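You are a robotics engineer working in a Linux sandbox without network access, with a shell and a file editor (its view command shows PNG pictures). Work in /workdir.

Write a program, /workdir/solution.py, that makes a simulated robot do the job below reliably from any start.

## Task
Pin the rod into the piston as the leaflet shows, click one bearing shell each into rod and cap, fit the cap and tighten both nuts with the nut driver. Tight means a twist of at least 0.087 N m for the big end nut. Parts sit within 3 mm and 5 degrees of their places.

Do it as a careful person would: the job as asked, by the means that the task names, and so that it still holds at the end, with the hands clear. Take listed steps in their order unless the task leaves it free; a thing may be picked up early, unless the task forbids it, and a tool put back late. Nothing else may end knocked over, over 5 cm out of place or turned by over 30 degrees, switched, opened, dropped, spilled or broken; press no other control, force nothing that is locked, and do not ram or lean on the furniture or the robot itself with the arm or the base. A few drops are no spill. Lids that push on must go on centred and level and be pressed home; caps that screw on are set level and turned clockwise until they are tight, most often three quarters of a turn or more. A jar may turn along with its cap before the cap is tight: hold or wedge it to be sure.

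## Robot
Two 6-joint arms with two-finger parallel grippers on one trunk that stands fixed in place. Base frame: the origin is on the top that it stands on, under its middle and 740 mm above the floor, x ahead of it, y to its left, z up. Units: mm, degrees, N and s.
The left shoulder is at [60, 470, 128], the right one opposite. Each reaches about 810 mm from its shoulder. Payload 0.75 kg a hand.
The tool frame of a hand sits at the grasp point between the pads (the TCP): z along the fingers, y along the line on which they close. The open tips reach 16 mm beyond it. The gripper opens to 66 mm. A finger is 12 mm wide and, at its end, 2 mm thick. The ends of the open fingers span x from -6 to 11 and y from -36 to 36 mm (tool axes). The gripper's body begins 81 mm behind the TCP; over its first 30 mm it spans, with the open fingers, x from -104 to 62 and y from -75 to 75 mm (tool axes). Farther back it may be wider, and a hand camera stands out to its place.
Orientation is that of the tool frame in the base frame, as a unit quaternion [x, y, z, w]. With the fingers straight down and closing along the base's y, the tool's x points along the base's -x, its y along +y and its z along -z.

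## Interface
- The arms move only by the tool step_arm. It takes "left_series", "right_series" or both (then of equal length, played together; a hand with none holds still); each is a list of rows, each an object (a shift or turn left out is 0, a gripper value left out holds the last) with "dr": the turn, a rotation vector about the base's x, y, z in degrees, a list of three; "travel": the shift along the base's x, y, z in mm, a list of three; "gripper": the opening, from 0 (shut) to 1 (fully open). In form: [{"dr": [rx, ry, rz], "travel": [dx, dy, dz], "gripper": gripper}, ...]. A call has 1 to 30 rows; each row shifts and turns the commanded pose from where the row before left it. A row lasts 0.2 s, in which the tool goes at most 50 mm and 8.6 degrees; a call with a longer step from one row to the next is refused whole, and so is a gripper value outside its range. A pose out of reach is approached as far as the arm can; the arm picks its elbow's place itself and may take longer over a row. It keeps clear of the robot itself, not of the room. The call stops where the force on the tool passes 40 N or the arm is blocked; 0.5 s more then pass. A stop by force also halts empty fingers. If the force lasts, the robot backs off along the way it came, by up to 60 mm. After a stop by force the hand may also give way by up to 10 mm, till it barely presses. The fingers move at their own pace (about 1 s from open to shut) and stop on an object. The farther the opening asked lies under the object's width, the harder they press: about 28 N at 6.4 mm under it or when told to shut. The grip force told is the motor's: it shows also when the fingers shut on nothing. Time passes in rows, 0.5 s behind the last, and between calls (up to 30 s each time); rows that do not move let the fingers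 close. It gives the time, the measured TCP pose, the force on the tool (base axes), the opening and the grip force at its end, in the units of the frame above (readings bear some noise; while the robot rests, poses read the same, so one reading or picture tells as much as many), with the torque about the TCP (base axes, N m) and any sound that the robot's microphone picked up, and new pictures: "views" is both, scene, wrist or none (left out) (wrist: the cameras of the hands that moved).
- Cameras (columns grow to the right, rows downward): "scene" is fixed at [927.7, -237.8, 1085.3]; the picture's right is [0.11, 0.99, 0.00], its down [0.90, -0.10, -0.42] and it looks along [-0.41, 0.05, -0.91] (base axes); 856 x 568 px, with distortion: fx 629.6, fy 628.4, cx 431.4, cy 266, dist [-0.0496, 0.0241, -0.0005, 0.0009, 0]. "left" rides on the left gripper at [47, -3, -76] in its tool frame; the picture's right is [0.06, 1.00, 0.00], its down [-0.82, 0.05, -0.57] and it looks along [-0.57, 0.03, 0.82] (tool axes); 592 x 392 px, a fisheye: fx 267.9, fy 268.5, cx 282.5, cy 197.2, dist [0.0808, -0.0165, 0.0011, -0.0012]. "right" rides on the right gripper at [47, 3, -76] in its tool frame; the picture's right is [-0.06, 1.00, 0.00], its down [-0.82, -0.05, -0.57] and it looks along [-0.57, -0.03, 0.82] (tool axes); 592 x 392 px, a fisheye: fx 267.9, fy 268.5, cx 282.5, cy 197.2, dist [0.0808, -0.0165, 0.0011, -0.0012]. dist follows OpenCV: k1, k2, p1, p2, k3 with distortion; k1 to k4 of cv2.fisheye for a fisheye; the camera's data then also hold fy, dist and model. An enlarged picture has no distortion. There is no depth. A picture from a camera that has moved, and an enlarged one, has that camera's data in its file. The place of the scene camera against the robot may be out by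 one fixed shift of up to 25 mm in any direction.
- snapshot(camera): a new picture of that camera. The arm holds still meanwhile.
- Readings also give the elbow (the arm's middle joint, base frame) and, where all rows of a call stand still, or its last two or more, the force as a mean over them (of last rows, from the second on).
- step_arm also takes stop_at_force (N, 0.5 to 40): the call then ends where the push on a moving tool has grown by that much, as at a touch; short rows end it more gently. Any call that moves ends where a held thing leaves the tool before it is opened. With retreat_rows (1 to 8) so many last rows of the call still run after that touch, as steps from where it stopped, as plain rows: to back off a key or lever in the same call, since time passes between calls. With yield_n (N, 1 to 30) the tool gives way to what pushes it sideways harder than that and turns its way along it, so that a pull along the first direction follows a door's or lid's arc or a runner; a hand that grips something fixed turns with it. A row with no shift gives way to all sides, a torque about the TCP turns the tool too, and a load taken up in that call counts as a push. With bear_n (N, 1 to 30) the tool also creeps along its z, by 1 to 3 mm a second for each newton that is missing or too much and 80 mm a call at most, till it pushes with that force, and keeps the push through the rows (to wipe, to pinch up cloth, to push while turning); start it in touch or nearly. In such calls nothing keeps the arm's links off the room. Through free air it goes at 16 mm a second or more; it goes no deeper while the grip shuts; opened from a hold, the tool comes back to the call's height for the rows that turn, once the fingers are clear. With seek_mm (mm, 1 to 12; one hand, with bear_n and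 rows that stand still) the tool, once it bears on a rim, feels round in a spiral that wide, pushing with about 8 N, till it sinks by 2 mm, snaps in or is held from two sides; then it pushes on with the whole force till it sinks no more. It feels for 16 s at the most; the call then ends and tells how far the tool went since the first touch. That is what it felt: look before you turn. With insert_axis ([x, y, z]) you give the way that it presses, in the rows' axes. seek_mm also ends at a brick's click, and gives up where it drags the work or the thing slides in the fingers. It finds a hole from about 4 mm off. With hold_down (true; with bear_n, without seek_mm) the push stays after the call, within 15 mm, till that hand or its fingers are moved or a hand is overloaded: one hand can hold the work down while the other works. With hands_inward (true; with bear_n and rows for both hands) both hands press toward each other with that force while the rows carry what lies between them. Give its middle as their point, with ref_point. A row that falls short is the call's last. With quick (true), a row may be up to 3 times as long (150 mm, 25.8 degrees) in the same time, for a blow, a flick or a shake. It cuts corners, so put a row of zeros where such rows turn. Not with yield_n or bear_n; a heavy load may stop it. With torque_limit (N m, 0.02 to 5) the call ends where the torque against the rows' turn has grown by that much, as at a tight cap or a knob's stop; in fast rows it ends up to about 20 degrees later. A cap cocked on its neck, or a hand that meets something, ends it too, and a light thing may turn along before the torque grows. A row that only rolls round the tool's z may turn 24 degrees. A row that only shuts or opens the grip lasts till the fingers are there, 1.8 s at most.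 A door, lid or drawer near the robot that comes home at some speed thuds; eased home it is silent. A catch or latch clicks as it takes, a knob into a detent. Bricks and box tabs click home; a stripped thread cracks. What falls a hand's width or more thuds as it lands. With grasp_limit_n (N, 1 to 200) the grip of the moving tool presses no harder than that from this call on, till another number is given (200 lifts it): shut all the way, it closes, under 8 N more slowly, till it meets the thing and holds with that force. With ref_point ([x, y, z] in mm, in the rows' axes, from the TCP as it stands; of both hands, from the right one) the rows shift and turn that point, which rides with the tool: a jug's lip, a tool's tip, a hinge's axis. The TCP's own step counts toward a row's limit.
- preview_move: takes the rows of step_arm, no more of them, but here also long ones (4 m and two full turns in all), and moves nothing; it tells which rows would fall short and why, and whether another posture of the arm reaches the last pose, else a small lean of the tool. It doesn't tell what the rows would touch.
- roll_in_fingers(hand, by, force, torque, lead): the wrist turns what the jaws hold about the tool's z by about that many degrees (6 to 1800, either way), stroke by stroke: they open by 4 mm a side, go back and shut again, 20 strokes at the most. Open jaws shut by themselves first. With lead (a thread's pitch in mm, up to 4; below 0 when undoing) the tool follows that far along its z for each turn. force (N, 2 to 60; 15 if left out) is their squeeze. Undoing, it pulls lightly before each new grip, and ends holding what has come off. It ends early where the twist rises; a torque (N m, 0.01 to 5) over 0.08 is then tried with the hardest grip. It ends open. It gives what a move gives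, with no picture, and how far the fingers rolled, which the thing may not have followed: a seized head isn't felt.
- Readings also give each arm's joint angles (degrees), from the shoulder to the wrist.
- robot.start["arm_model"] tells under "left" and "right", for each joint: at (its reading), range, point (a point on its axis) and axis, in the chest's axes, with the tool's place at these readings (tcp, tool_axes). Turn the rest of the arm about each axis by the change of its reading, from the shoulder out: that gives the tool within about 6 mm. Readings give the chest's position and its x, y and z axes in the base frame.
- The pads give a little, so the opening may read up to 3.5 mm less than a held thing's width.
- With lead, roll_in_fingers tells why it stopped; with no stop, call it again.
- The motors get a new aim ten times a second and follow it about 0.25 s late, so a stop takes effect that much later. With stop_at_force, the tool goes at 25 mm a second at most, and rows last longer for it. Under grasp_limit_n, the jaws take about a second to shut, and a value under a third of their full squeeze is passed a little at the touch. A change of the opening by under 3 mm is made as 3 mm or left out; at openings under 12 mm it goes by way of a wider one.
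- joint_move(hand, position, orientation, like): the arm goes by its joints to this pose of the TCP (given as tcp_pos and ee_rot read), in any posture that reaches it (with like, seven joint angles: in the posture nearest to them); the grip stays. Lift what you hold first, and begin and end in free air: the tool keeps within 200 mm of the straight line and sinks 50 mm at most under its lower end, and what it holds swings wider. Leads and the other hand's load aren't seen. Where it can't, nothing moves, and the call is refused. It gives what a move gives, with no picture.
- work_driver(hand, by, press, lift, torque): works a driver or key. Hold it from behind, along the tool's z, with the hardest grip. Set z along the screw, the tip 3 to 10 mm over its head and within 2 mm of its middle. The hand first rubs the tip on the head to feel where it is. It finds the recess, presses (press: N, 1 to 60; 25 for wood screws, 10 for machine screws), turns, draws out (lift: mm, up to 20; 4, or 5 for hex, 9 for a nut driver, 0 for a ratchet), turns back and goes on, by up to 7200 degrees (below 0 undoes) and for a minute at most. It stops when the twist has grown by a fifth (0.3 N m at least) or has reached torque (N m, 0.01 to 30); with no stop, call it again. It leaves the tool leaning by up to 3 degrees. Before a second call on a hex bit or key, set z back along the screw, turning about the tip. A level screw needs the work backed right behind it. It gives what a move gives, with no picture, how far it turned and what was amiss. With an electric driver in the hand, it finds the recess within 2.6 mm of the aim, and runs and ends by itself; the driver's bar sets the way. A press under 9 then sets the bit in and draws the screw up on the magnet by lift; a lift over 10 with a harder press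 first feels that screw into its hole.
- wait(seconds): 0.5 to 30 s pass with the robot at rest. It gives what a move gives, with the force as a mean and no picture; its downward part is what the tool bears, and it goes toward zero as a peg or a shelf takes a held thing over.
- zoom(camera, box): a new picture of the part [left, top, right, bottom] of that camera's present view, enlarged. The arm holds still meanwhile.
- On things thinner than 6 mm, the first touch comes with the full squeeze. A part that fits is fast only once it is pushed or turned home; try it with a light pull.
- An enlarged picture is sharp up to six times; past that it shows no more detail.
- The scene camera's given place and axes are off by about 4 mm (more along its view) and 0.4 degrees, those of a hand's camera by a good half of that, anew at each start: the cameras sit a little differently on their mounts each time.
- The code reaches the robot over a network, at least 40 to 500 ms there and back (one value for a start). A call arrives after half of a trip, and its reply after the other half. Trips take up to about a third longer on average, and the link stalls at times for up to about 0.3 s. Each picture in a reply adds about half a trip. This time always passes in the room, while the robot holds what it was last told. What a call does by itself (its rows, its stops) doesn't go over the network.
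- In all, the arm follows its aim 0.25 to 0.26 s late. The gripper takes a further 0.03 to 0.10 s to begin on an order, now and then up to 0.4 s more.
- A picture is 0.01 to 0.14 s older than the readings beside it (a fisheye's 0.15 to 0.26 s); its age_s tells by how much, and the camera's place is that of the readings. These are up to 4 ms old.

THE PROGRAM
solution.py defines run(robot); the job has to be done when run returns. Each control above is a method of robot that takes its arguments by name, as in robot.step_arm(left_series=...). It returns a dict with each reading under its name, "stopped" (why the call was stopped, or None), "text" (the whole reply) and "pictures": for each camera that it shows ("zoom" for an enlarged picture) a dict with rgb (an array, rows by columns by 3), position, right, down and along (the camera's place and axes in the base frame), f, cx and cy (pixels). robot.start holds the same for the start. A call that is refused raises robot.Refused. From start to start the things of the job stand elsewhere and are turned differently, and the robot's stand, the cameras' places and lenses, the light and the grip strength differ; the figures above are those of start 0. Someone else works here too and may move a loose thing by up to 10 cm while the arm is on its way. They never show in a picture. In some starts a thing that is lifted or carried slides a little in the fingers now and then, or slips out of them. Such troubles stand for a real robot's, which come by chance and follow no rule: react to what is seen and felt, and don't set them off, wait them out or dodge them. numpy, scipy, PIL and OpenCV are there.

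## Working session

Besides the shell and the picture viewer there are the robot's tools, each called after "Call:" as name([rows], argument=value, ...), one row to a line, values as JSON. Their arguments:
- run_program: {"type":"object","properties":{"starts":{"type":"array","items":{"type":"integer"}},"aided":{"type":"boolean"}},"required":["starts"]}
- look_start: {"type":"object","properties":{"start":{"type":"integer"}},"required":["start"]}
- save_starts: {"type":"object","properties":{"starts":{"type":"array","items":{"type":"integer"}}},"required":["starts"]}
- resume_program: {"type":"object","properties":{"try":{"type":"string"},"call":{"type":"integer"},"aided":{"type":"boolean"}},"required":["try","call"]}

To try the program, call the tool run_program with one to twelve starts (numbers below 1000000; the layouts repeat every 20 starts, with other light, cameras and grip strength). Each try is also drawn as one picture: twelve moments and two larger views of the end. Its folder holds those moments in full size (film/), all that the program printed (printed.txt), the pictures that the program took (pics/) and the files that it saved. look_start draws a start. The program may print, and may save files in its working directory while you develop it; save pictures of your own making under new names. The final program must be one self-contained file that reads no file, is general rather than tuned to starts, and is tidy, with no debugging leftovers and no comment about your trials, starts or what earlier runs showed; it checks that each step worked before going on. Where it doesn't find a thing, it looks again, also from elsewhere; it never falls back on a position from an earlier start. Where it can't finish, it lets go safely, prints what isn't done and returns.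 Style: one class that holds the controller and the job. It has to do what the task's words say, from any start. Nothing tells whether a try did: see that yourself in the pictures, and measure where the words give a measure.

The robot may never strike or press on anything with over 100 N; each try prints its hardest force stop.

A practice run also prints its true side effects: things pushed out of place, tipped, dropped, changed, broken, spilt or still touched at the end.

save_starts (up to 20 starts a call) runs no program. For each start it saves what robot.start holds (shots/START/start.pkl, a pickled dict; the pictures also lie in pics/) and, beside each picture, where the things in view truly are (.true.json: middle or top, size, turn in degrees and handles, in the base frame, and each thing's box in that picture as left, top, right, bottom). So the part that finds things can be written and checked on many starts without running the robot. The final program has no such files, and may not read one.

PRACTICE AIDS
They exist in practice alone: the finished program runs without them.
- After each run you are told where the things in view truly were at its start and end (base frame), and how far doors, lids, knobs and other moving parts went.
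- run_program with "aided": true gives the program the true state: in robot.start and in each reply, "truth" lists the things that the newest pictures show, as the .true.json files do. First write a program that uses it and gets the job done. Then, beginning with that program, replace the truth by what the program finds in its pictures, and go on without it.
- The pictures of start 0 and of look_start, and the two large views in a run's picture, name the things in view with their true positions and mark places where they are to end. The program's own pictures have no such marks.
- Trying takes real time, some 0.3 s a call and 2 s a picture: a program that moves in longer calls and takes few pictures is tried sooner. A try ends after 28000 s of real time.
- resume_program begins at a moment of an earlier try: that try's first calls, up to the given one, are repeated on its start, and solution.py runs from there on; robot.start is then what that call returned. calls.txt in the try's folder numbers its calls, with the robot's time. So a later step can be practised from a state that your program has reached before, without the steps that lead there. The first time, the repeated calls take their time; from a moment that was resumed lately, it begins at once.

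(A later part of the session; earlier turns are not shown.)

```bash
cd /workdir; ls; ls runs/026_start0; cat runs/026_start0/log.txt; cat dev/x4.py
```

```text
build.py
dev
lay.py
mont.py
pics
runs
shots
solution.py
src
start0
calls.pkl
calls.txt
ck_in.pkl
film
film.png
log.txt
look_0133_left.jpg
look_0133_scene.jpg
moves.pkl
pics
printed.txt
solution.py
[126 t201] settle left 0.40 in 4
[126 t201] 59 front [-30.66   1.7   -0.24] back [-86.66   1.9   -0.3 ] F [-6.   9.8 -0.2] lead [ 0.17  0.68 -0.23  0.1   0.04 -0.16]
[127 t203] (-52, 0) front [-24.2    0.03  -0.56] back [-80.2    0.24  -0.45] F [-6.1  9.7  0.4] lead [ 0.14  0.89 -0.48 -0.04  0.17 -0.23]
[128 t204] (-45, 0) front [-21.94  -3.69  -1.99] back [-77.94  -3.42  -1.47] F [-8.6 11.5  0.4] lead [ 0.64  0.79 -0.32  0.51 -0.13 -0.12]
[129 t205] (-45, 2) front [-21.76  -3.64  -1.86] back [-77.76  -3.39  -1.4 ] F [ 2.5 -8.9 -0.5] lead [ 1.15 -1.16  0.37  1.02 -0.43 -0.32]
[130 t206] (-45, 4) front [-21.73  -3.48  -1.48] back [-77.72  -3.28  -1.03] F [-0.7 -5.2 -0.7] lead [ 1.66 -1.14  0.3   1.18 -0.46 -0.26]
[131 t207] (-45, 6) front [-21.5   -3.43  -1.04] back [-77.5   -3.28  -0.74] F [-1.6 -7.6  0.6] lead [ 2.19 -1.12  0.17  1.13 -0.4   0.01]
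[133 t207] look ['left camera', 'scene camera'] FAIL {'rod': (0.91, 745), 'board': (0.89, 1292), 'piston': (0.79, 390), 'pin': (0.15, 22)} 1.0s
[133 t207]       pin [ 0.09  0.31  0.22  0.16  0.34 -0.43]
[133 t207]       left [-0.14 -0.33 -0.28 -0.04  0.01 -0.01]
[133 t207]       piston [ 1.18 -0.17  0.04  0.01  0.07 -0.  ]
[133 t207]       rod [ 0.23  0.08  0.19 -0.11 -0.33  0.19]
[133 t207] look front [-21.5   -3.43  -1.04] back [-77.5   -3.28  -0.74] F [-1.6 -7.6  0.6] lead [ 2.19 -1.12  0.17  1.13 -0.4   0.01]
[133 t207] piston [ 0.05 -0.08  0.02 -0.04  0.03 -0.14] rod [ 0.85 -1.4  45.25]
[133 t207] checkpoint in
from dv import *
def run(robot):
    J=begin(robot,'/workdir/runs/022_start0/ck_mouth.pkl'); k=J.k; side='left'; a=J.arms[side]
    rolls=spin(2,180)@spin(0,np.arange(0,360,5))
    seat=lambda: J.where('piston')@pose(PIN_HEIGHT*Z)
    at=lambda x,y=0: seat()@pose(x*X+y*Y)@rolls[k]
    def rep(t):
        d=inv(seat())@J.where('pin'); J.log(t,'front',apply(d,-28*X),'back',apply(d,28*X),'F',J.arms[side].force,'lead',(posture_for(side,a.command)-a.posture+sag(a.posture)))
    def see():
        J.unsettle('piston',spread((0.7,0.7,0.05),(0.1,0.1,1))); J.unsettle('rod',spread(0.7,0.5)); J.loosened('pin',4)
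        J.look([side,'scene'],['pin','piston','rod']); rep('look'); J.log('piston',twist_of(J.where('piston')),'rod',apply(J.where('rod'),-120*Z))
    pts=np.array([-28*X])
    J.bring('pin',at(-59,2),X,pts,0.7); rep('59')
    f=0
    for x in (-52,-45,-40,-35,-28,-21,-15):
        for n in range(4):
            short=J.advance('pin',at(x),X,f); rep((x,f))
            if short<2.5: break
            f+=2
        else: break
    see(); J.save('in')
```

```bash
cd /workdir; wc -l src/*; cat src/a_geometry.py src/b_models.py
```

```text
  267 src/a_geometry.py
  182 src/b_models.py
  169 src/c_fit.py
  222 src/d_arm.py
  404 src/e_job.py
  127 src/f_steps.py
   10 src/g_leaflet.py
 1381 total
import functools
import itertools
from types import SimpleNamespace as Record

import cv2
import numpy as np
from scipy.linalg import block_diag
from scipy.ndimage import maximum_filter
from scipy.spatial.transform import Rotation

X, Y, Z = np.eye(3)


# ---------------------------------------------------------------- poses

def pose(shift=(0, 0, 0), turn=(0, 0, 0)):
    """A 4 x 4 pose from a shift (mm) and a rotation vector (degrees)."""
    out = np.eye(4)
    out[:3, :3] = cv2.Rodrigues(np.radians(np.asarray(turn, float)))[0]
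    out[:3, 3] = shift
    return out


def frame(origin, x, y, z):
    out = np.eye(4)
    out[:3] = np.array([x, y, z, origin], float).T
    return out


def inv(T):
    out = np.eye(4)
    out[:3, :3] = T[:3, :3].T
    out[:3, 3] = -T[:3, :3].T @ T[:3, 3]
    return out


def apply(T, points):
    return np.asarray(points, float) @ T[:3, :3].T + T[:3, 3]


def turn_of(T):
    """The rotation vector of a pose, in degrees."""
    return Rotation.from_matrix(T[:3, :3]).as_rotvec(degrees=True)


def twist_of(T):
    """The six numbers from which pose() makes T."""
    return np.r_[T[:3, 3], turn_of(T)]


def unit(v):
    v = np.asarray(v, float)
    return v / np.maximum(np.linalg.norm(v, axis=-1, keepdims=True), 1e-12)


def norm(v):
    return float(np.linalg.norm(v))


# ---------------------------------------------------------------- shapes

def loft(rings, step=1.5, bare=(), crease=24):
    """A solid through rings of corners: its faces as triangles and points along its edges.

    Rings listed in bare give no edges; edges flatter than crease degrees count as outline only.
    """
    rings = np.array(rings, float)
    along = rings[-1].mean(0) - rings[0].mean(0)
    middle = rings[len(rings) // 2]
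    if np.cross(middle, np.roll(middle, -1, 0)).sum(0) @ along < 0:
        rings = rings[:, ::-1]
    ahead = np.roll(rings, -1, 1)
    sides = unit(np.cross(ahead[1:] - rings[:-1], rings[1:] - ahead[:-1]))
    count = rings.shape[1]
    ends = [sign * unit(np.cross(rings[k], ahead[k]).sum(0)) for k, sign in ((0, -1), (-1, 1))]
    normals = np.concatenate([[np.tile(ends[0], (count, 1))], sides, [np.tile(ends[1], (count, 1))]])
    hubs = [np.tile(rings[k].mean(0), (count, 1)) for k in (0, -1)]
    triangles = np.concatenate([
        np.stack([rings[:-1], ahead[:-1], ahead[1:]], 2).reshape(-1, 3, 3),
        np.stack([rings[:-1], ahead[1:], rings[1:]], 2).reshape(-1, 3, 3),
        np.stack([hubs[0], ahead[0], rings[0]], 1), np.stack([hubs[1], rings[-1], ahead[-1]], 1)])
    facing = np.concatenate([sides.reshape(-1, 3)] * 2 + [normals[0], normals[-1]])
    shown = [k for k in range(len(rings)) if k not in bare]
    edges = np.concatenate([
        np.stack([rings, ahead, normals[:-1], normals[1:]], 2)[shown].reshape(-1, 4, 3),
        np.stack([rings[:-1], rings[1:], sides, np.roll(sides, 1, 1)], 2).reshape(-1, 4, 3)])
    return edge_points(edges, step, crease, triangles, facing)


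def edge_points(edges, step, crease, triangles=np.zeros((0, 3, 3)), facing=np.zeros((0, 3))):
    """A shape from edges given as start, end and the normals of the two faces that meet there."""
    counts = np.maximum(1, np.round(np.linalg.norm(edges[:, 1] - edges[:, 0], axis=1) / step)).astype(int)
    a, b, left, right = np.repeat(edges, counts, 0).transpose(1, 0, 2)
    share = np.concatenate([(np.arange(n) + 0.5) / n for n in counts])[:, None]
    return Record(points=a + (b - a) * share, tangents=unit(b - a), left=left, right=right,
                  sharp=(left * right).sum(1) < np.cos(np.radians(crease)),
                  triangles=triangles, facing=facing)


def lift(outline, axis, height):
    """Flat corners as points in the plane at this height along axis 0, 1 or 2."""
    return np.insert(np.asarray(outline, float), axis, height, axis=1)


def prism(outline, axis, low, high, **options):
    return loft([lift(outline, axis, low), lift(outline, axis, high)], **options)


def rectangle(u0, u1, v0, v1):
    return np.array([(u0, v0), (u1, v0), (u1, v1), (u0, v1)], float)


def block(x0, x1, y0, y1, z0, z1, **options):
    return prism(rectangle(x0, x1, y0, y1), 2, z0, z1, **options)


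def arc(radius, start=0, end=360, count=32, centre=(0, 0)):
    angles = np.radians(np.linspace(start, end, count, endpoint=abs(end - start) < 360))
    return np.c_[np.cos(angles), np.sin(angles)] * radius + centre


def lathe(profile, axis, centre=(0, 0), count=32, **options):
    """A turned solid from (radius, height) pairs."""
    return loft([lift(arc(r, count=count, centre=centre), axis, h) for r, h in profile], **options)


def marking(outline, axis, height, side, step=1.5):
    """A closed line on a face, such as the rim of a hole."""
    ring = lift(outline, axis, height)
    normal = np.tile(np.eye(3)[axis] * side, (len(ring), 1))
    shape = edge_points(np.stack([ring, np.roll(ring, -1, 0), normal, normal], 1), step, 0)
    shape.sharp[:] = True
    return shape


def moved(T, shape):
    R = T[:3, :3].T
    return Record(points=apply(T, shape.points), tangents=shape.tangents @ R, left=shape.left @ R,
                  right=shape.right @ R, sharp=shape.sharp, triangles=apply(T, shape.triangles),
                  facing=shape.facing @ R)


def joined(shapes):
    return Record(**{key: np.concatenate([vars(s)[key] for s in shapes]) for key in vars(shapes[0])})


def trimmed(shape, keep):
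    """The same solid with only some of its edge points."""
    return Record(**{key: value if key in ("triangles", "facing") else value[keep]
                     for key, value in vars(shape).items()})


# ---------------------------------------------------------------- pictures

def camera_pose(picture):
    T = frame(picture["position"], picture["right"], picture["down"], picture["along"])
    u, _, v = np.linalg.svd(T[:3, :3])
    T[:3, :3] = u @ v
    return T


def project(picture, points):
    """Pixels of points given in the camera's axes."""
    points = np.asarray(points, float).reshape(-1, 3)
    depth = np.maximum(points[:, 2:], 1e-3)
    flat = points[:, :2] / depth
    k = picture.get("dist")
    if picture.get("model") == "fisheye":
        r = np.maximum(np.linalg.norm(flat, axis=1, keepdims=True), 1e-9)
        a = np.arctan(r)
        flat = flat / r * a * (1 + k[0] * a ** 2 + k[1] * a ** 4 + k[2] * a ** 6 + k[3] * a ** 8)
    elif k is not None:
        r2 = np.minimum((flat ** 2).sum(1, keepdims=True), 2.0)
        x, y = flat[:, :1], flat[:, 1:]
        flat = (flat * (1 + k[0] * r2 + k[1] * r2 ** 2 + k[4] * r2 ** 3)
                + np.c_[2 * k[2] * x * y + k[3] * (r2 + 2 * x * x), k[2] * (r2 + 2 * y * y) + 2 * k[3] * x * y])
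    return flat * [picture["f"], picture.get("fy", picture["f"])] + [picture["cx"], picture["cy"]]


def rays(picture, pixels):
    """Unit directions, in the camera's axes, of pixels."""
    pixels = np.asarray(pixels, float).reshape(-1, 1, 2)
    K = np.array([[picture["f"], 0, picture["cx"]], [0, picture.get("fy", picture["f"]), picture["cy"]], [0, 0, 1]])
    k = np.asarray(picture.get("dist", np.zeros(5)), float)
    undo = cv2.fisheye.undistortPoints if picture.get("model") == "fisheye" else cv2.undistortPoints
    flat = undo(pixels, K, k).reshape(-1, 2)
    return unit(np.c_[flat, np.ones(len(flat))])


def hidden(points, solids, slack=0.6):
    """Which points lie behind one of the solids, all given in the camera's axes."""
    distance = np.linalg.norm(points, axis=1)
    way = (points / distance[:, None]).astype(np.float32)
    out = np.zeros(len(points), bool)
    for triangles, facing in solids:
        offset = (triangles[:, 0] * facing).sum(1)
        front = (offset < -1e-6) & (triangles[:, :, 2].max(1) > 0)
        if not front.any():
            continue
        corners, facing, offset = triangles[front], facing[front], offset[front]
        centre = corners.reshape(-1, 3).mean(0)
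        radius = np.linalg.norm(corners - centre, axis=2).max()
        near = np.nonzero(np.linalg.norm(np.cross(way, centre), axis=1) < radius)[0]
        walls = np.cross(corners, np.roll(corners, -1, 1))
        volume = (walls[:, 0] * corners[:, 2]).sum(1)
        walls = (walls * np.sign(volume)[:, None, None]).astype(np.float32)
        w = way[near]
        i, j = np.nonzero((w @ walls[:, 0].T > 0) & (w @ walls[:, 1].T > 0) & (w @ walls[:, 2].T > 0))
        reach = offset[j] / np.minimum((w[i] * facing[j]).sum(1), -1e-9)
        crossings = -np.sign(volume[j]) * (reach < distance[near[i]] - slack)
        out[near] |= np.bincount(i, crossings, len(near)) > 0.5
    return out


def visible_edges(picture, camera, bodies, spacing=4.0):
    """For each (shape, pose), the numbers of its edge points that the picture should show."""
    height, width = picture["rgb"].shape[:2]
    back = inv(camera)
    local = [back @ T for _, T in bodies]
    solids = [(apply(L, s.triangles), s.facing @ L[:3, :3].T) for (s, _), L in zip(bodies, local)]
    out = []
    for (shape, _), L in zip(bodies, local):
        sight = unit(shape.points - inv(L)[:3, 3])
        a, b = (sight * shape.left).sum(1), (sight * shape.right).sum(1)
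        index = np.nonzero((a * b < 0) | shape.sharp & (np.minimum(a, b) < 0))[0]
        points = apply(L, shape.points[index])
        pixels = project(picture, points)
        keep = ((points[:, 2] > 8) & (unit(points)[:, 2] > 0.47) & (pixels > 4).all(1)
                & (pixels < [width - 5, height - 5]).all(1)
                & (np.abs((sight[index] * shape.tangents[index]).sum(1)) < 0.97))
        index, points, pixels = index[keep], points[keep], pixels[keep]
        keep = ~hidden(points, solids)
        index, pixels = index[keep], pixels[keep]
        out.append(index[np.unique((pixels // spacing) @ [1, 4096], return_index=True)[1]])
    return out


def edge_pixels(picture, L, shape, index):
    """Pixels and picture normals of a shape's edge points, at pose L in the camera's axes."""
    pixels = project(picture, apply(L, shape.points[index]))
    along = unit(project(picture, apply(L, shape.points[index] + 0.05 * shape.tangents[index])) - pixels)
    return pixels, np.c_[-along[:, 1], along[:, 0]]


def edge_image(picture):
    """The picture as the edge search reads it: dark tones lifted, lightly smoothed."""
    if "tones" not in picture:
        picture["tones"] = cv2.GaussianBlur(16 * np.sqrt(picture["rgb"].astype(np.float32) + 6), (0, 0), 0.7)
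    return picture["tones"]


def edge_candidates(picture, pixels, normals, reach, count=4):
    """The strongest edges across each point: their offsets along the normal, and strengths."""
    offsets = np.arange(-reach - 2, reach + 3, dtype=np.float32)
    along = np.c_[normals[:, 1], -normals[:, 0]]
    profile = 0
    for side in (-2.0, -1.0, 0.0, 1.0, 2.0):
        at = ((pixels + side * along)[:, None] + offsets[None, :, None] * normals[:, None]).astype(np.float32)
        profile = profile + cv2.remap(edge_image(picture), at[..., 0], at[..., 1], cv2.INTER_LINEAR,
                                      borderMode=cv2.BORDER_REPLICATE) / 5
    slope = np.sqrt(((profile[:, 2:] - profile[:, :-2]) ** 2).mean(2)) / 2
    before, at, after = slope[:, :-2], slope[:, 1:-1], slope[:, 2:]
    peaks = np.where((at >= before) & (at > after), at, 0)
    best = np.argsort(-peaks, 1)[:, :count]
    shift = (before - after) / np.minimum(2 * (before - 2 * at + after), -1e-6)
    return (np.take_along_axis(shift.clip(-0.5, 0.5), best, 1) + best - reach,
            np.take_along_axis(peaks, best, 1))


# ---------------------------------------------------------------- the things of the job
# The world is the board's frame: its origin lies on the table under the piston's axis, x runs along
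# the wrist pin away from the robot and y along the board towards the nut driver.

BOARD_TOP, PIN_HEIGHT, ROD_LENGTH, STUD_Y, STUD_TOP, CAP_BOSS, NUT_HEIGHT = 15.0, 46.0, 120.0, 31.0, 31.0, 24.0, 9.0
HOMES = {"piston": (0, 0, 0), "rod": (-70, -160, 151.6), "pin": (60, -150, 34.5), "cap": (-70, 160, 48),
         "shell 1": (60, -270, 46.5), "shell 2": (-40, -270, 46.5), "driver": (20, 280, BOARD_TOP)}


def both_sides(outline):
    outline = np.array(outline, float)
    return np.r_[outline, (outline * [-1, 1])[::-1]]


def mirrored(boxes, axis):
    """Boxes (x0, x1, y0, y1, z0, z1) together with their mirror images."""
    boxes = np.array(boxes, float).reshape(-1, 3, 2)
    images = boxes.copy()
    images[:, axis] = -boxes[:, axis, ::-1]
    return np.r_[boxes, images].reshape(-1, 6)


def shifted(boxes, x, y):
    return np.array(boxes, float).reshape(-1, 6) + [x, x, y, y, 0, 0]


def blind(shape):
    """A solid that only hides what lies behind it."""
    return trimmed(shape, np.zeros(len(shape.points), bool))


def model(shapes, boxes):
    """What a thing looks like, and the boxes that the hands keep out of."""
    return Record(shape=joined(shapes), boxes=np.array(boxes, float).reshape(-1, 6))


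def board_model():
    def vee(width, mouth, top, bottom):
        return [(width, BOARD_TOP), (width, top), (mouth, top), (0, bottom), (-mouth, top), (-width, top),
                (-width, BOARD_TOP)]

    def at(name, *shapes):
        return moved(pose((*HOMES[name][:2], 0)), joined(shapes))

    shapes = [prism(rectangle(-170, 130, -340, 340), 2, 0, 13.5, step=4, bare=(0,)),
              marking(rectangle(108.8, 125, -85, 85), 2, 15.2, 1, step=3), block(-46, 46, -56, 56, 15, 29)]
    for s in (-1, 1):
        shapes.append(prism(np.array([(40.2, 29), (56, 29), (56, 161), (44, 161), (40.2, 153)]) * [s, 1], 0, -22, 22))
        shapes += [prism(np.array([(11.2, 133), (22, 133), (22, 161), (15, 161), (11.2, 153)]) * [t, 1],
                         1, s * 32, s * 40.2) for t in (-1, 1)]
        shapes += [at("rod", block(-20.8, 20.8, s * 27.1, s * 39.7, 15, 129.3)),
                   at("pin", prism(vee(16.4, 8.3, 31, 23), 0, s * 12, s * 20))]
    shapes += [at("rod", block(-20.8, 20.8, -27.1, 27.1, 15, 42.7)), at("cap", block(-15.8, 15.8, -34.9, 34.9, 15, 18.3)),
               at("driver", block(-20, 20, -20, 20, 15, 45), marking(arc(8.65), 2, 45, 1))]
    shapes += [at(name, prism(vee(29.3, 21.2, 37, 16), 0, -6, 6)) for name in ("shell 1", "shell 2")]
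    boxes = [[(-900, 900, -1200, 1200, -100, 0), (-170, 130, -340, 340, 0, 15), (-46, 46, -56, 56, 0, 29),
              (57, 63, 137, 143, 0, 20), (57, 63, 187, 193, 0, 20)],
             mirrored([(-22, 22, 40.2, 56, 0, 161), *mirrored([(11.2, 22, 32, 45, 133, 161)], 0)], 1),
             shifted([*mirrored([(-21, 21, 27, 40, 0, 130)], 1), (-21, 21, -40, 40, 0, 43)], *HOMES["rod"][:2]),
             shifted(mirrored([(12, 20, -16.4, 16.4, 0, 31)], 0), *HOMES["pin"][:2]),
             shifted((-16, 16, -35, 35, 0, 19), *HOMES["cap"][:2]),
             shifted((-20, 20, -20, 20, 0, 45), *HOMES["driver"][:2])]
    boxes += [shifted((-6, 6, -29.3, 29.3, 0, 37), *HOMES[name][:2]) for name in ("shell 1", "shell 2")]
    return model(shapes, np.concatenate(boxes))


def piston_model():
    shapes = [lathe([(36, 15), (36, 30)], 2, count=48)]
    for s in (-1, 1):
        shapes += [prism(both_sides([(16, 30), (16, 55), (8, 62)]), 0, s * 10.8, s * 29),
                   marking(arc(10.15, centre=(0, PIN_HEIGHT)), 0, s * 29, s),
                   marking(arc(9.1, centre=(0, PIN_HEIGHT)), 0, s * 10.8, -s),
                   prism(np.r_[arc(36, 50, 130, 11), arc(31.8, 130, 50, 11)] * [1, s], 2, 30, 67)]
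    return model(shapes, [(-36, 36, -25, 25, 15, 30), *mirrored([(10.8, 29, -16, 16, 15, 62)], 0),
                          *mirrored([(-23, 23, 22, 36, 15, 67)], 1)])


def rod_model():
    """Its origin is the middle of the big end; z runs along the studs and x along the bores."""
    big_end = np.r_[[(12, -40.1), (26.3, -21.7), (39, -21.7), (39, 0)], arc(23.5, 0, -180, 25),
                    [(-39, 0), (-39, -21.7), (-26.3, -21.7), (-12, -40.1)]]
    shapes = [prism(big_end, 0, -10, 10, step=1), prism(both_sides([(12, -40.1), (8.1, -106.9)]), 0, -7, 7),
              lathe([(15.5, -10), (15.5, 10)], 0, (0, -ROD_LENGTH), step=1)]
    for s in (-1, 1):
        shapes += [lathe([(3, 0), (3, STUD_TOP - 1), (2, STUD_TOP)], 2, (0, s * STUD_Y), 16, step=0.7, crease=50),
                   marking(arc(9.1, centre=(0, -ROD_LENGTH)), 0, s * 10, s)]
    return model(shapes, [(-10, 10, -15.5, 15.5, -135.5, -104.5), (-7, 7, -11, 11, -105, -40),
                          (-10, 10, -22, 22, -40, -22),
                          *mirrored([(-10, 10, 22, 39, -22, 0), (-3, 3, 28, 34, 0, STUD_TOP)], 1)])


def cap_model():
    """Its origin is the middle of its bore; z points out of the split face."""
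    arch = prism(np.r_[[(17.5, -29), (21.6, -24), (23.51, -24)], arc(23.5, 0, -180, 25),
                       [(-23.51, -24), (-21.6, -24), (-17.5, -29)]], 0, -10, 10, step=1)
    shapes = [trimmed(arch, (np.abs(arch.points[:, 1]) < 23.2) | (arch.points[:, 2] > -3))]
    for s in (-1, 1):
        boss = prism(both_sides([(10, 23.5), (10, 34.9), (5.9, 39)]) * [1, s], 2, -CAP_BOSS, 0, step=1)
        hole = arc(3.45, count=16, centre=(0, s * STUD_Y))
        shapes += [trimmed(boss, np.abs(boss.points[:, 1]) > 23.8), marking(hole, 2, 0, 1), marking(hole, 2, -CAP_BOSS, -1)]
    return model(shapes, [(-10, 10, -21, 21, -29, -22), *mirrored([(-10, 10, 21, 39, -CAP_BOSS, 0)], 1)])


def shell_model():
    """It lies in its frame as the cap does."""
    return model([prism(np.r_[arc(23.4, 0, -180, 25), arc(21.9, -180, 0, 25)], 0, -10.4, 10.4, step=1)],
                 [(-10.4, 10.4, -15, 15, -23.4, -21.9), *mirrored([(-10.4, 10.4, 17, 23.4, -16, 0)], 1)])


def pin_model():
    return model([lathe([(7.6, -28), (9, -25.75), (9, 25.75), (7.6, 28)], 0, step=1, crease=50)]
                 + [marking(arc(5.43), 0, s * 28, s) for s in (-1, 1)], (-28, 28, -9, 9, -9, 9))


def hexagon(across, height):
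    """Its flats face along x."""
    return lift(arc(across / np.sqrt(3), 30, 390, 6), 2, height)


def nut_model():
    return model([loft([hexagon(10, 0), hexagon(10, NUT_HEIGHT)], step=0.5),
                  marking(arc(3.1, count=24), 2, NUT_HEIGHT, 1, step=0.5)], (-5, 5, -5.5, 5.5, 0, NUT_HEIGHT))


def driver_model():
    """Its origin is the mouth of the socket; z runs up to the handle."""
    return model([loft([hexagon(22, 39), hexagon(27.7, 43.6), hexagon(27.7, 93.5), hexagon(22, 98)], crease=50),
                  lathe([(4, 14), (4, 39)], 2), lathe([(7.5, 0), (7.5, 14)], 2, step=1)],
                 [(-14, 14, -15.5, 15.5, 39, 98), (-7.5, 7.5, -7.5, 7.5, 0, 39)])


def leaflet_model():
    """Its frame lies in its face: the origin is the middle of the foot edge and z runs up the page."""
    card = block(-2, 0, -210, 210, 0, 304, step=6)
    return model([trimmed(card, card.points[:, 0] > -0.5), marking(rectangle(-202, 202, 7, 273), 0, 0.1, 1, step=8)],
                 [(-8, 0, -210, 210, 0, 304), (-90, 0, -210, 210, 0, 130)])


LEAFLET_LEAN = pose((96, 0, 1), (0, -29.5, 0))


# ---------------------------------------------------------------- the hand, in the tool's axes

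PAD = np.array([3.3, 0, 16.1])
FINGER_SECTIONS = [(16.1, -1.6, 8.2, 0, 0.8), (0, -7.3, 11.3, 1.7, 7.1), (-25, -16.4, 16.4, 4.3, 19.7),
                   (-40, -21.8, 19, 5.8, 26), (-46, -24, 24, 6.4, 42), (-76, -30, 22, 9, 42)]
FINGER_EDGES = [((8.23, 0.05, 16.43), (-1.6, -0.19, 15.83)), ((-1.6, -0.19, 15.83), (-19.2, 4.72, -32.8)),
                ((9.48, -0.06, 13.9), (15.86, 17.55, -20.9)), ((1.7, 1.9, -2.2), (-10.5, 5.24, -36.3)),
                ((2.1, 1.86, -1.8), (6.01, 4.0, -22.6)), ((9.0, 0.5, 12.3), (15.3, 4.08, -20.9))]
PALM_BOXES = np.array([(-22, 22, -76, 76, -111, -76), (34, 63, -17, 17, -98, -66), (-119, -60, -28, 28, -146, -89),
                       (-62, 36, -26, 26, -200, -105)], float)
CAMERA_MOUNTS = {"left": pose((47.1, -2.8, -75.5), (-28.07, -26.4, 83.6)),
                 "right": pose((46.94, 2.83, -76.07), (-26.84, -28.52, 90.2))}


def finger_rings(gap, side):
    return np.array([lift(rectangle(x0, x1, side * (gap / 2 + y0), side * (gap / 2 + y1)), 2, z)
                     for z, x0, x1, y0, y1 in FINGER_SECTIONS])


def hand_boxes(gap):
    fingers = [(b[1], b[2], gap / 2 + a[3], gap / 2 + b[4], b[0], a[0])
               for a, b in zip(FINGER_SECTIONS, FINGER_SECTIONS[1:])]
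    return np.r_[PALM_BOXES, mirrored(fingers, 1)]


@functools.cache
def hand_shape(gap):
    """The hand as something that hides things."""
    return blind(joined([loft(finger_rings(gap, s) * [1.04, 1, 1] + [0, 0, 0.6], step=99) for s in (-1, 1)]
                        + [block(*box, step=99) for box in PALM_BOXES[[0, 2, 3]]]))


def finger_lines(gap):
    """The edges of the fingers that the hand's own camera always sees."""
    lines = np.array([(np.array(line) + [0, gap / 2, 0]) * [1, s, 1] for line in FINGER_EDGES for s in (-1, 1)])
    shape = edge_points(np.concatenate([lines, np.tile(X, (len(lines), 2, 1))], 1), 1.0, 0)
    shape.left = shape.right = unit(CAMERA_MOUNTS["left"][:3, 3] - shape.points)
    shape.sharp[:] = True
    return shape
```

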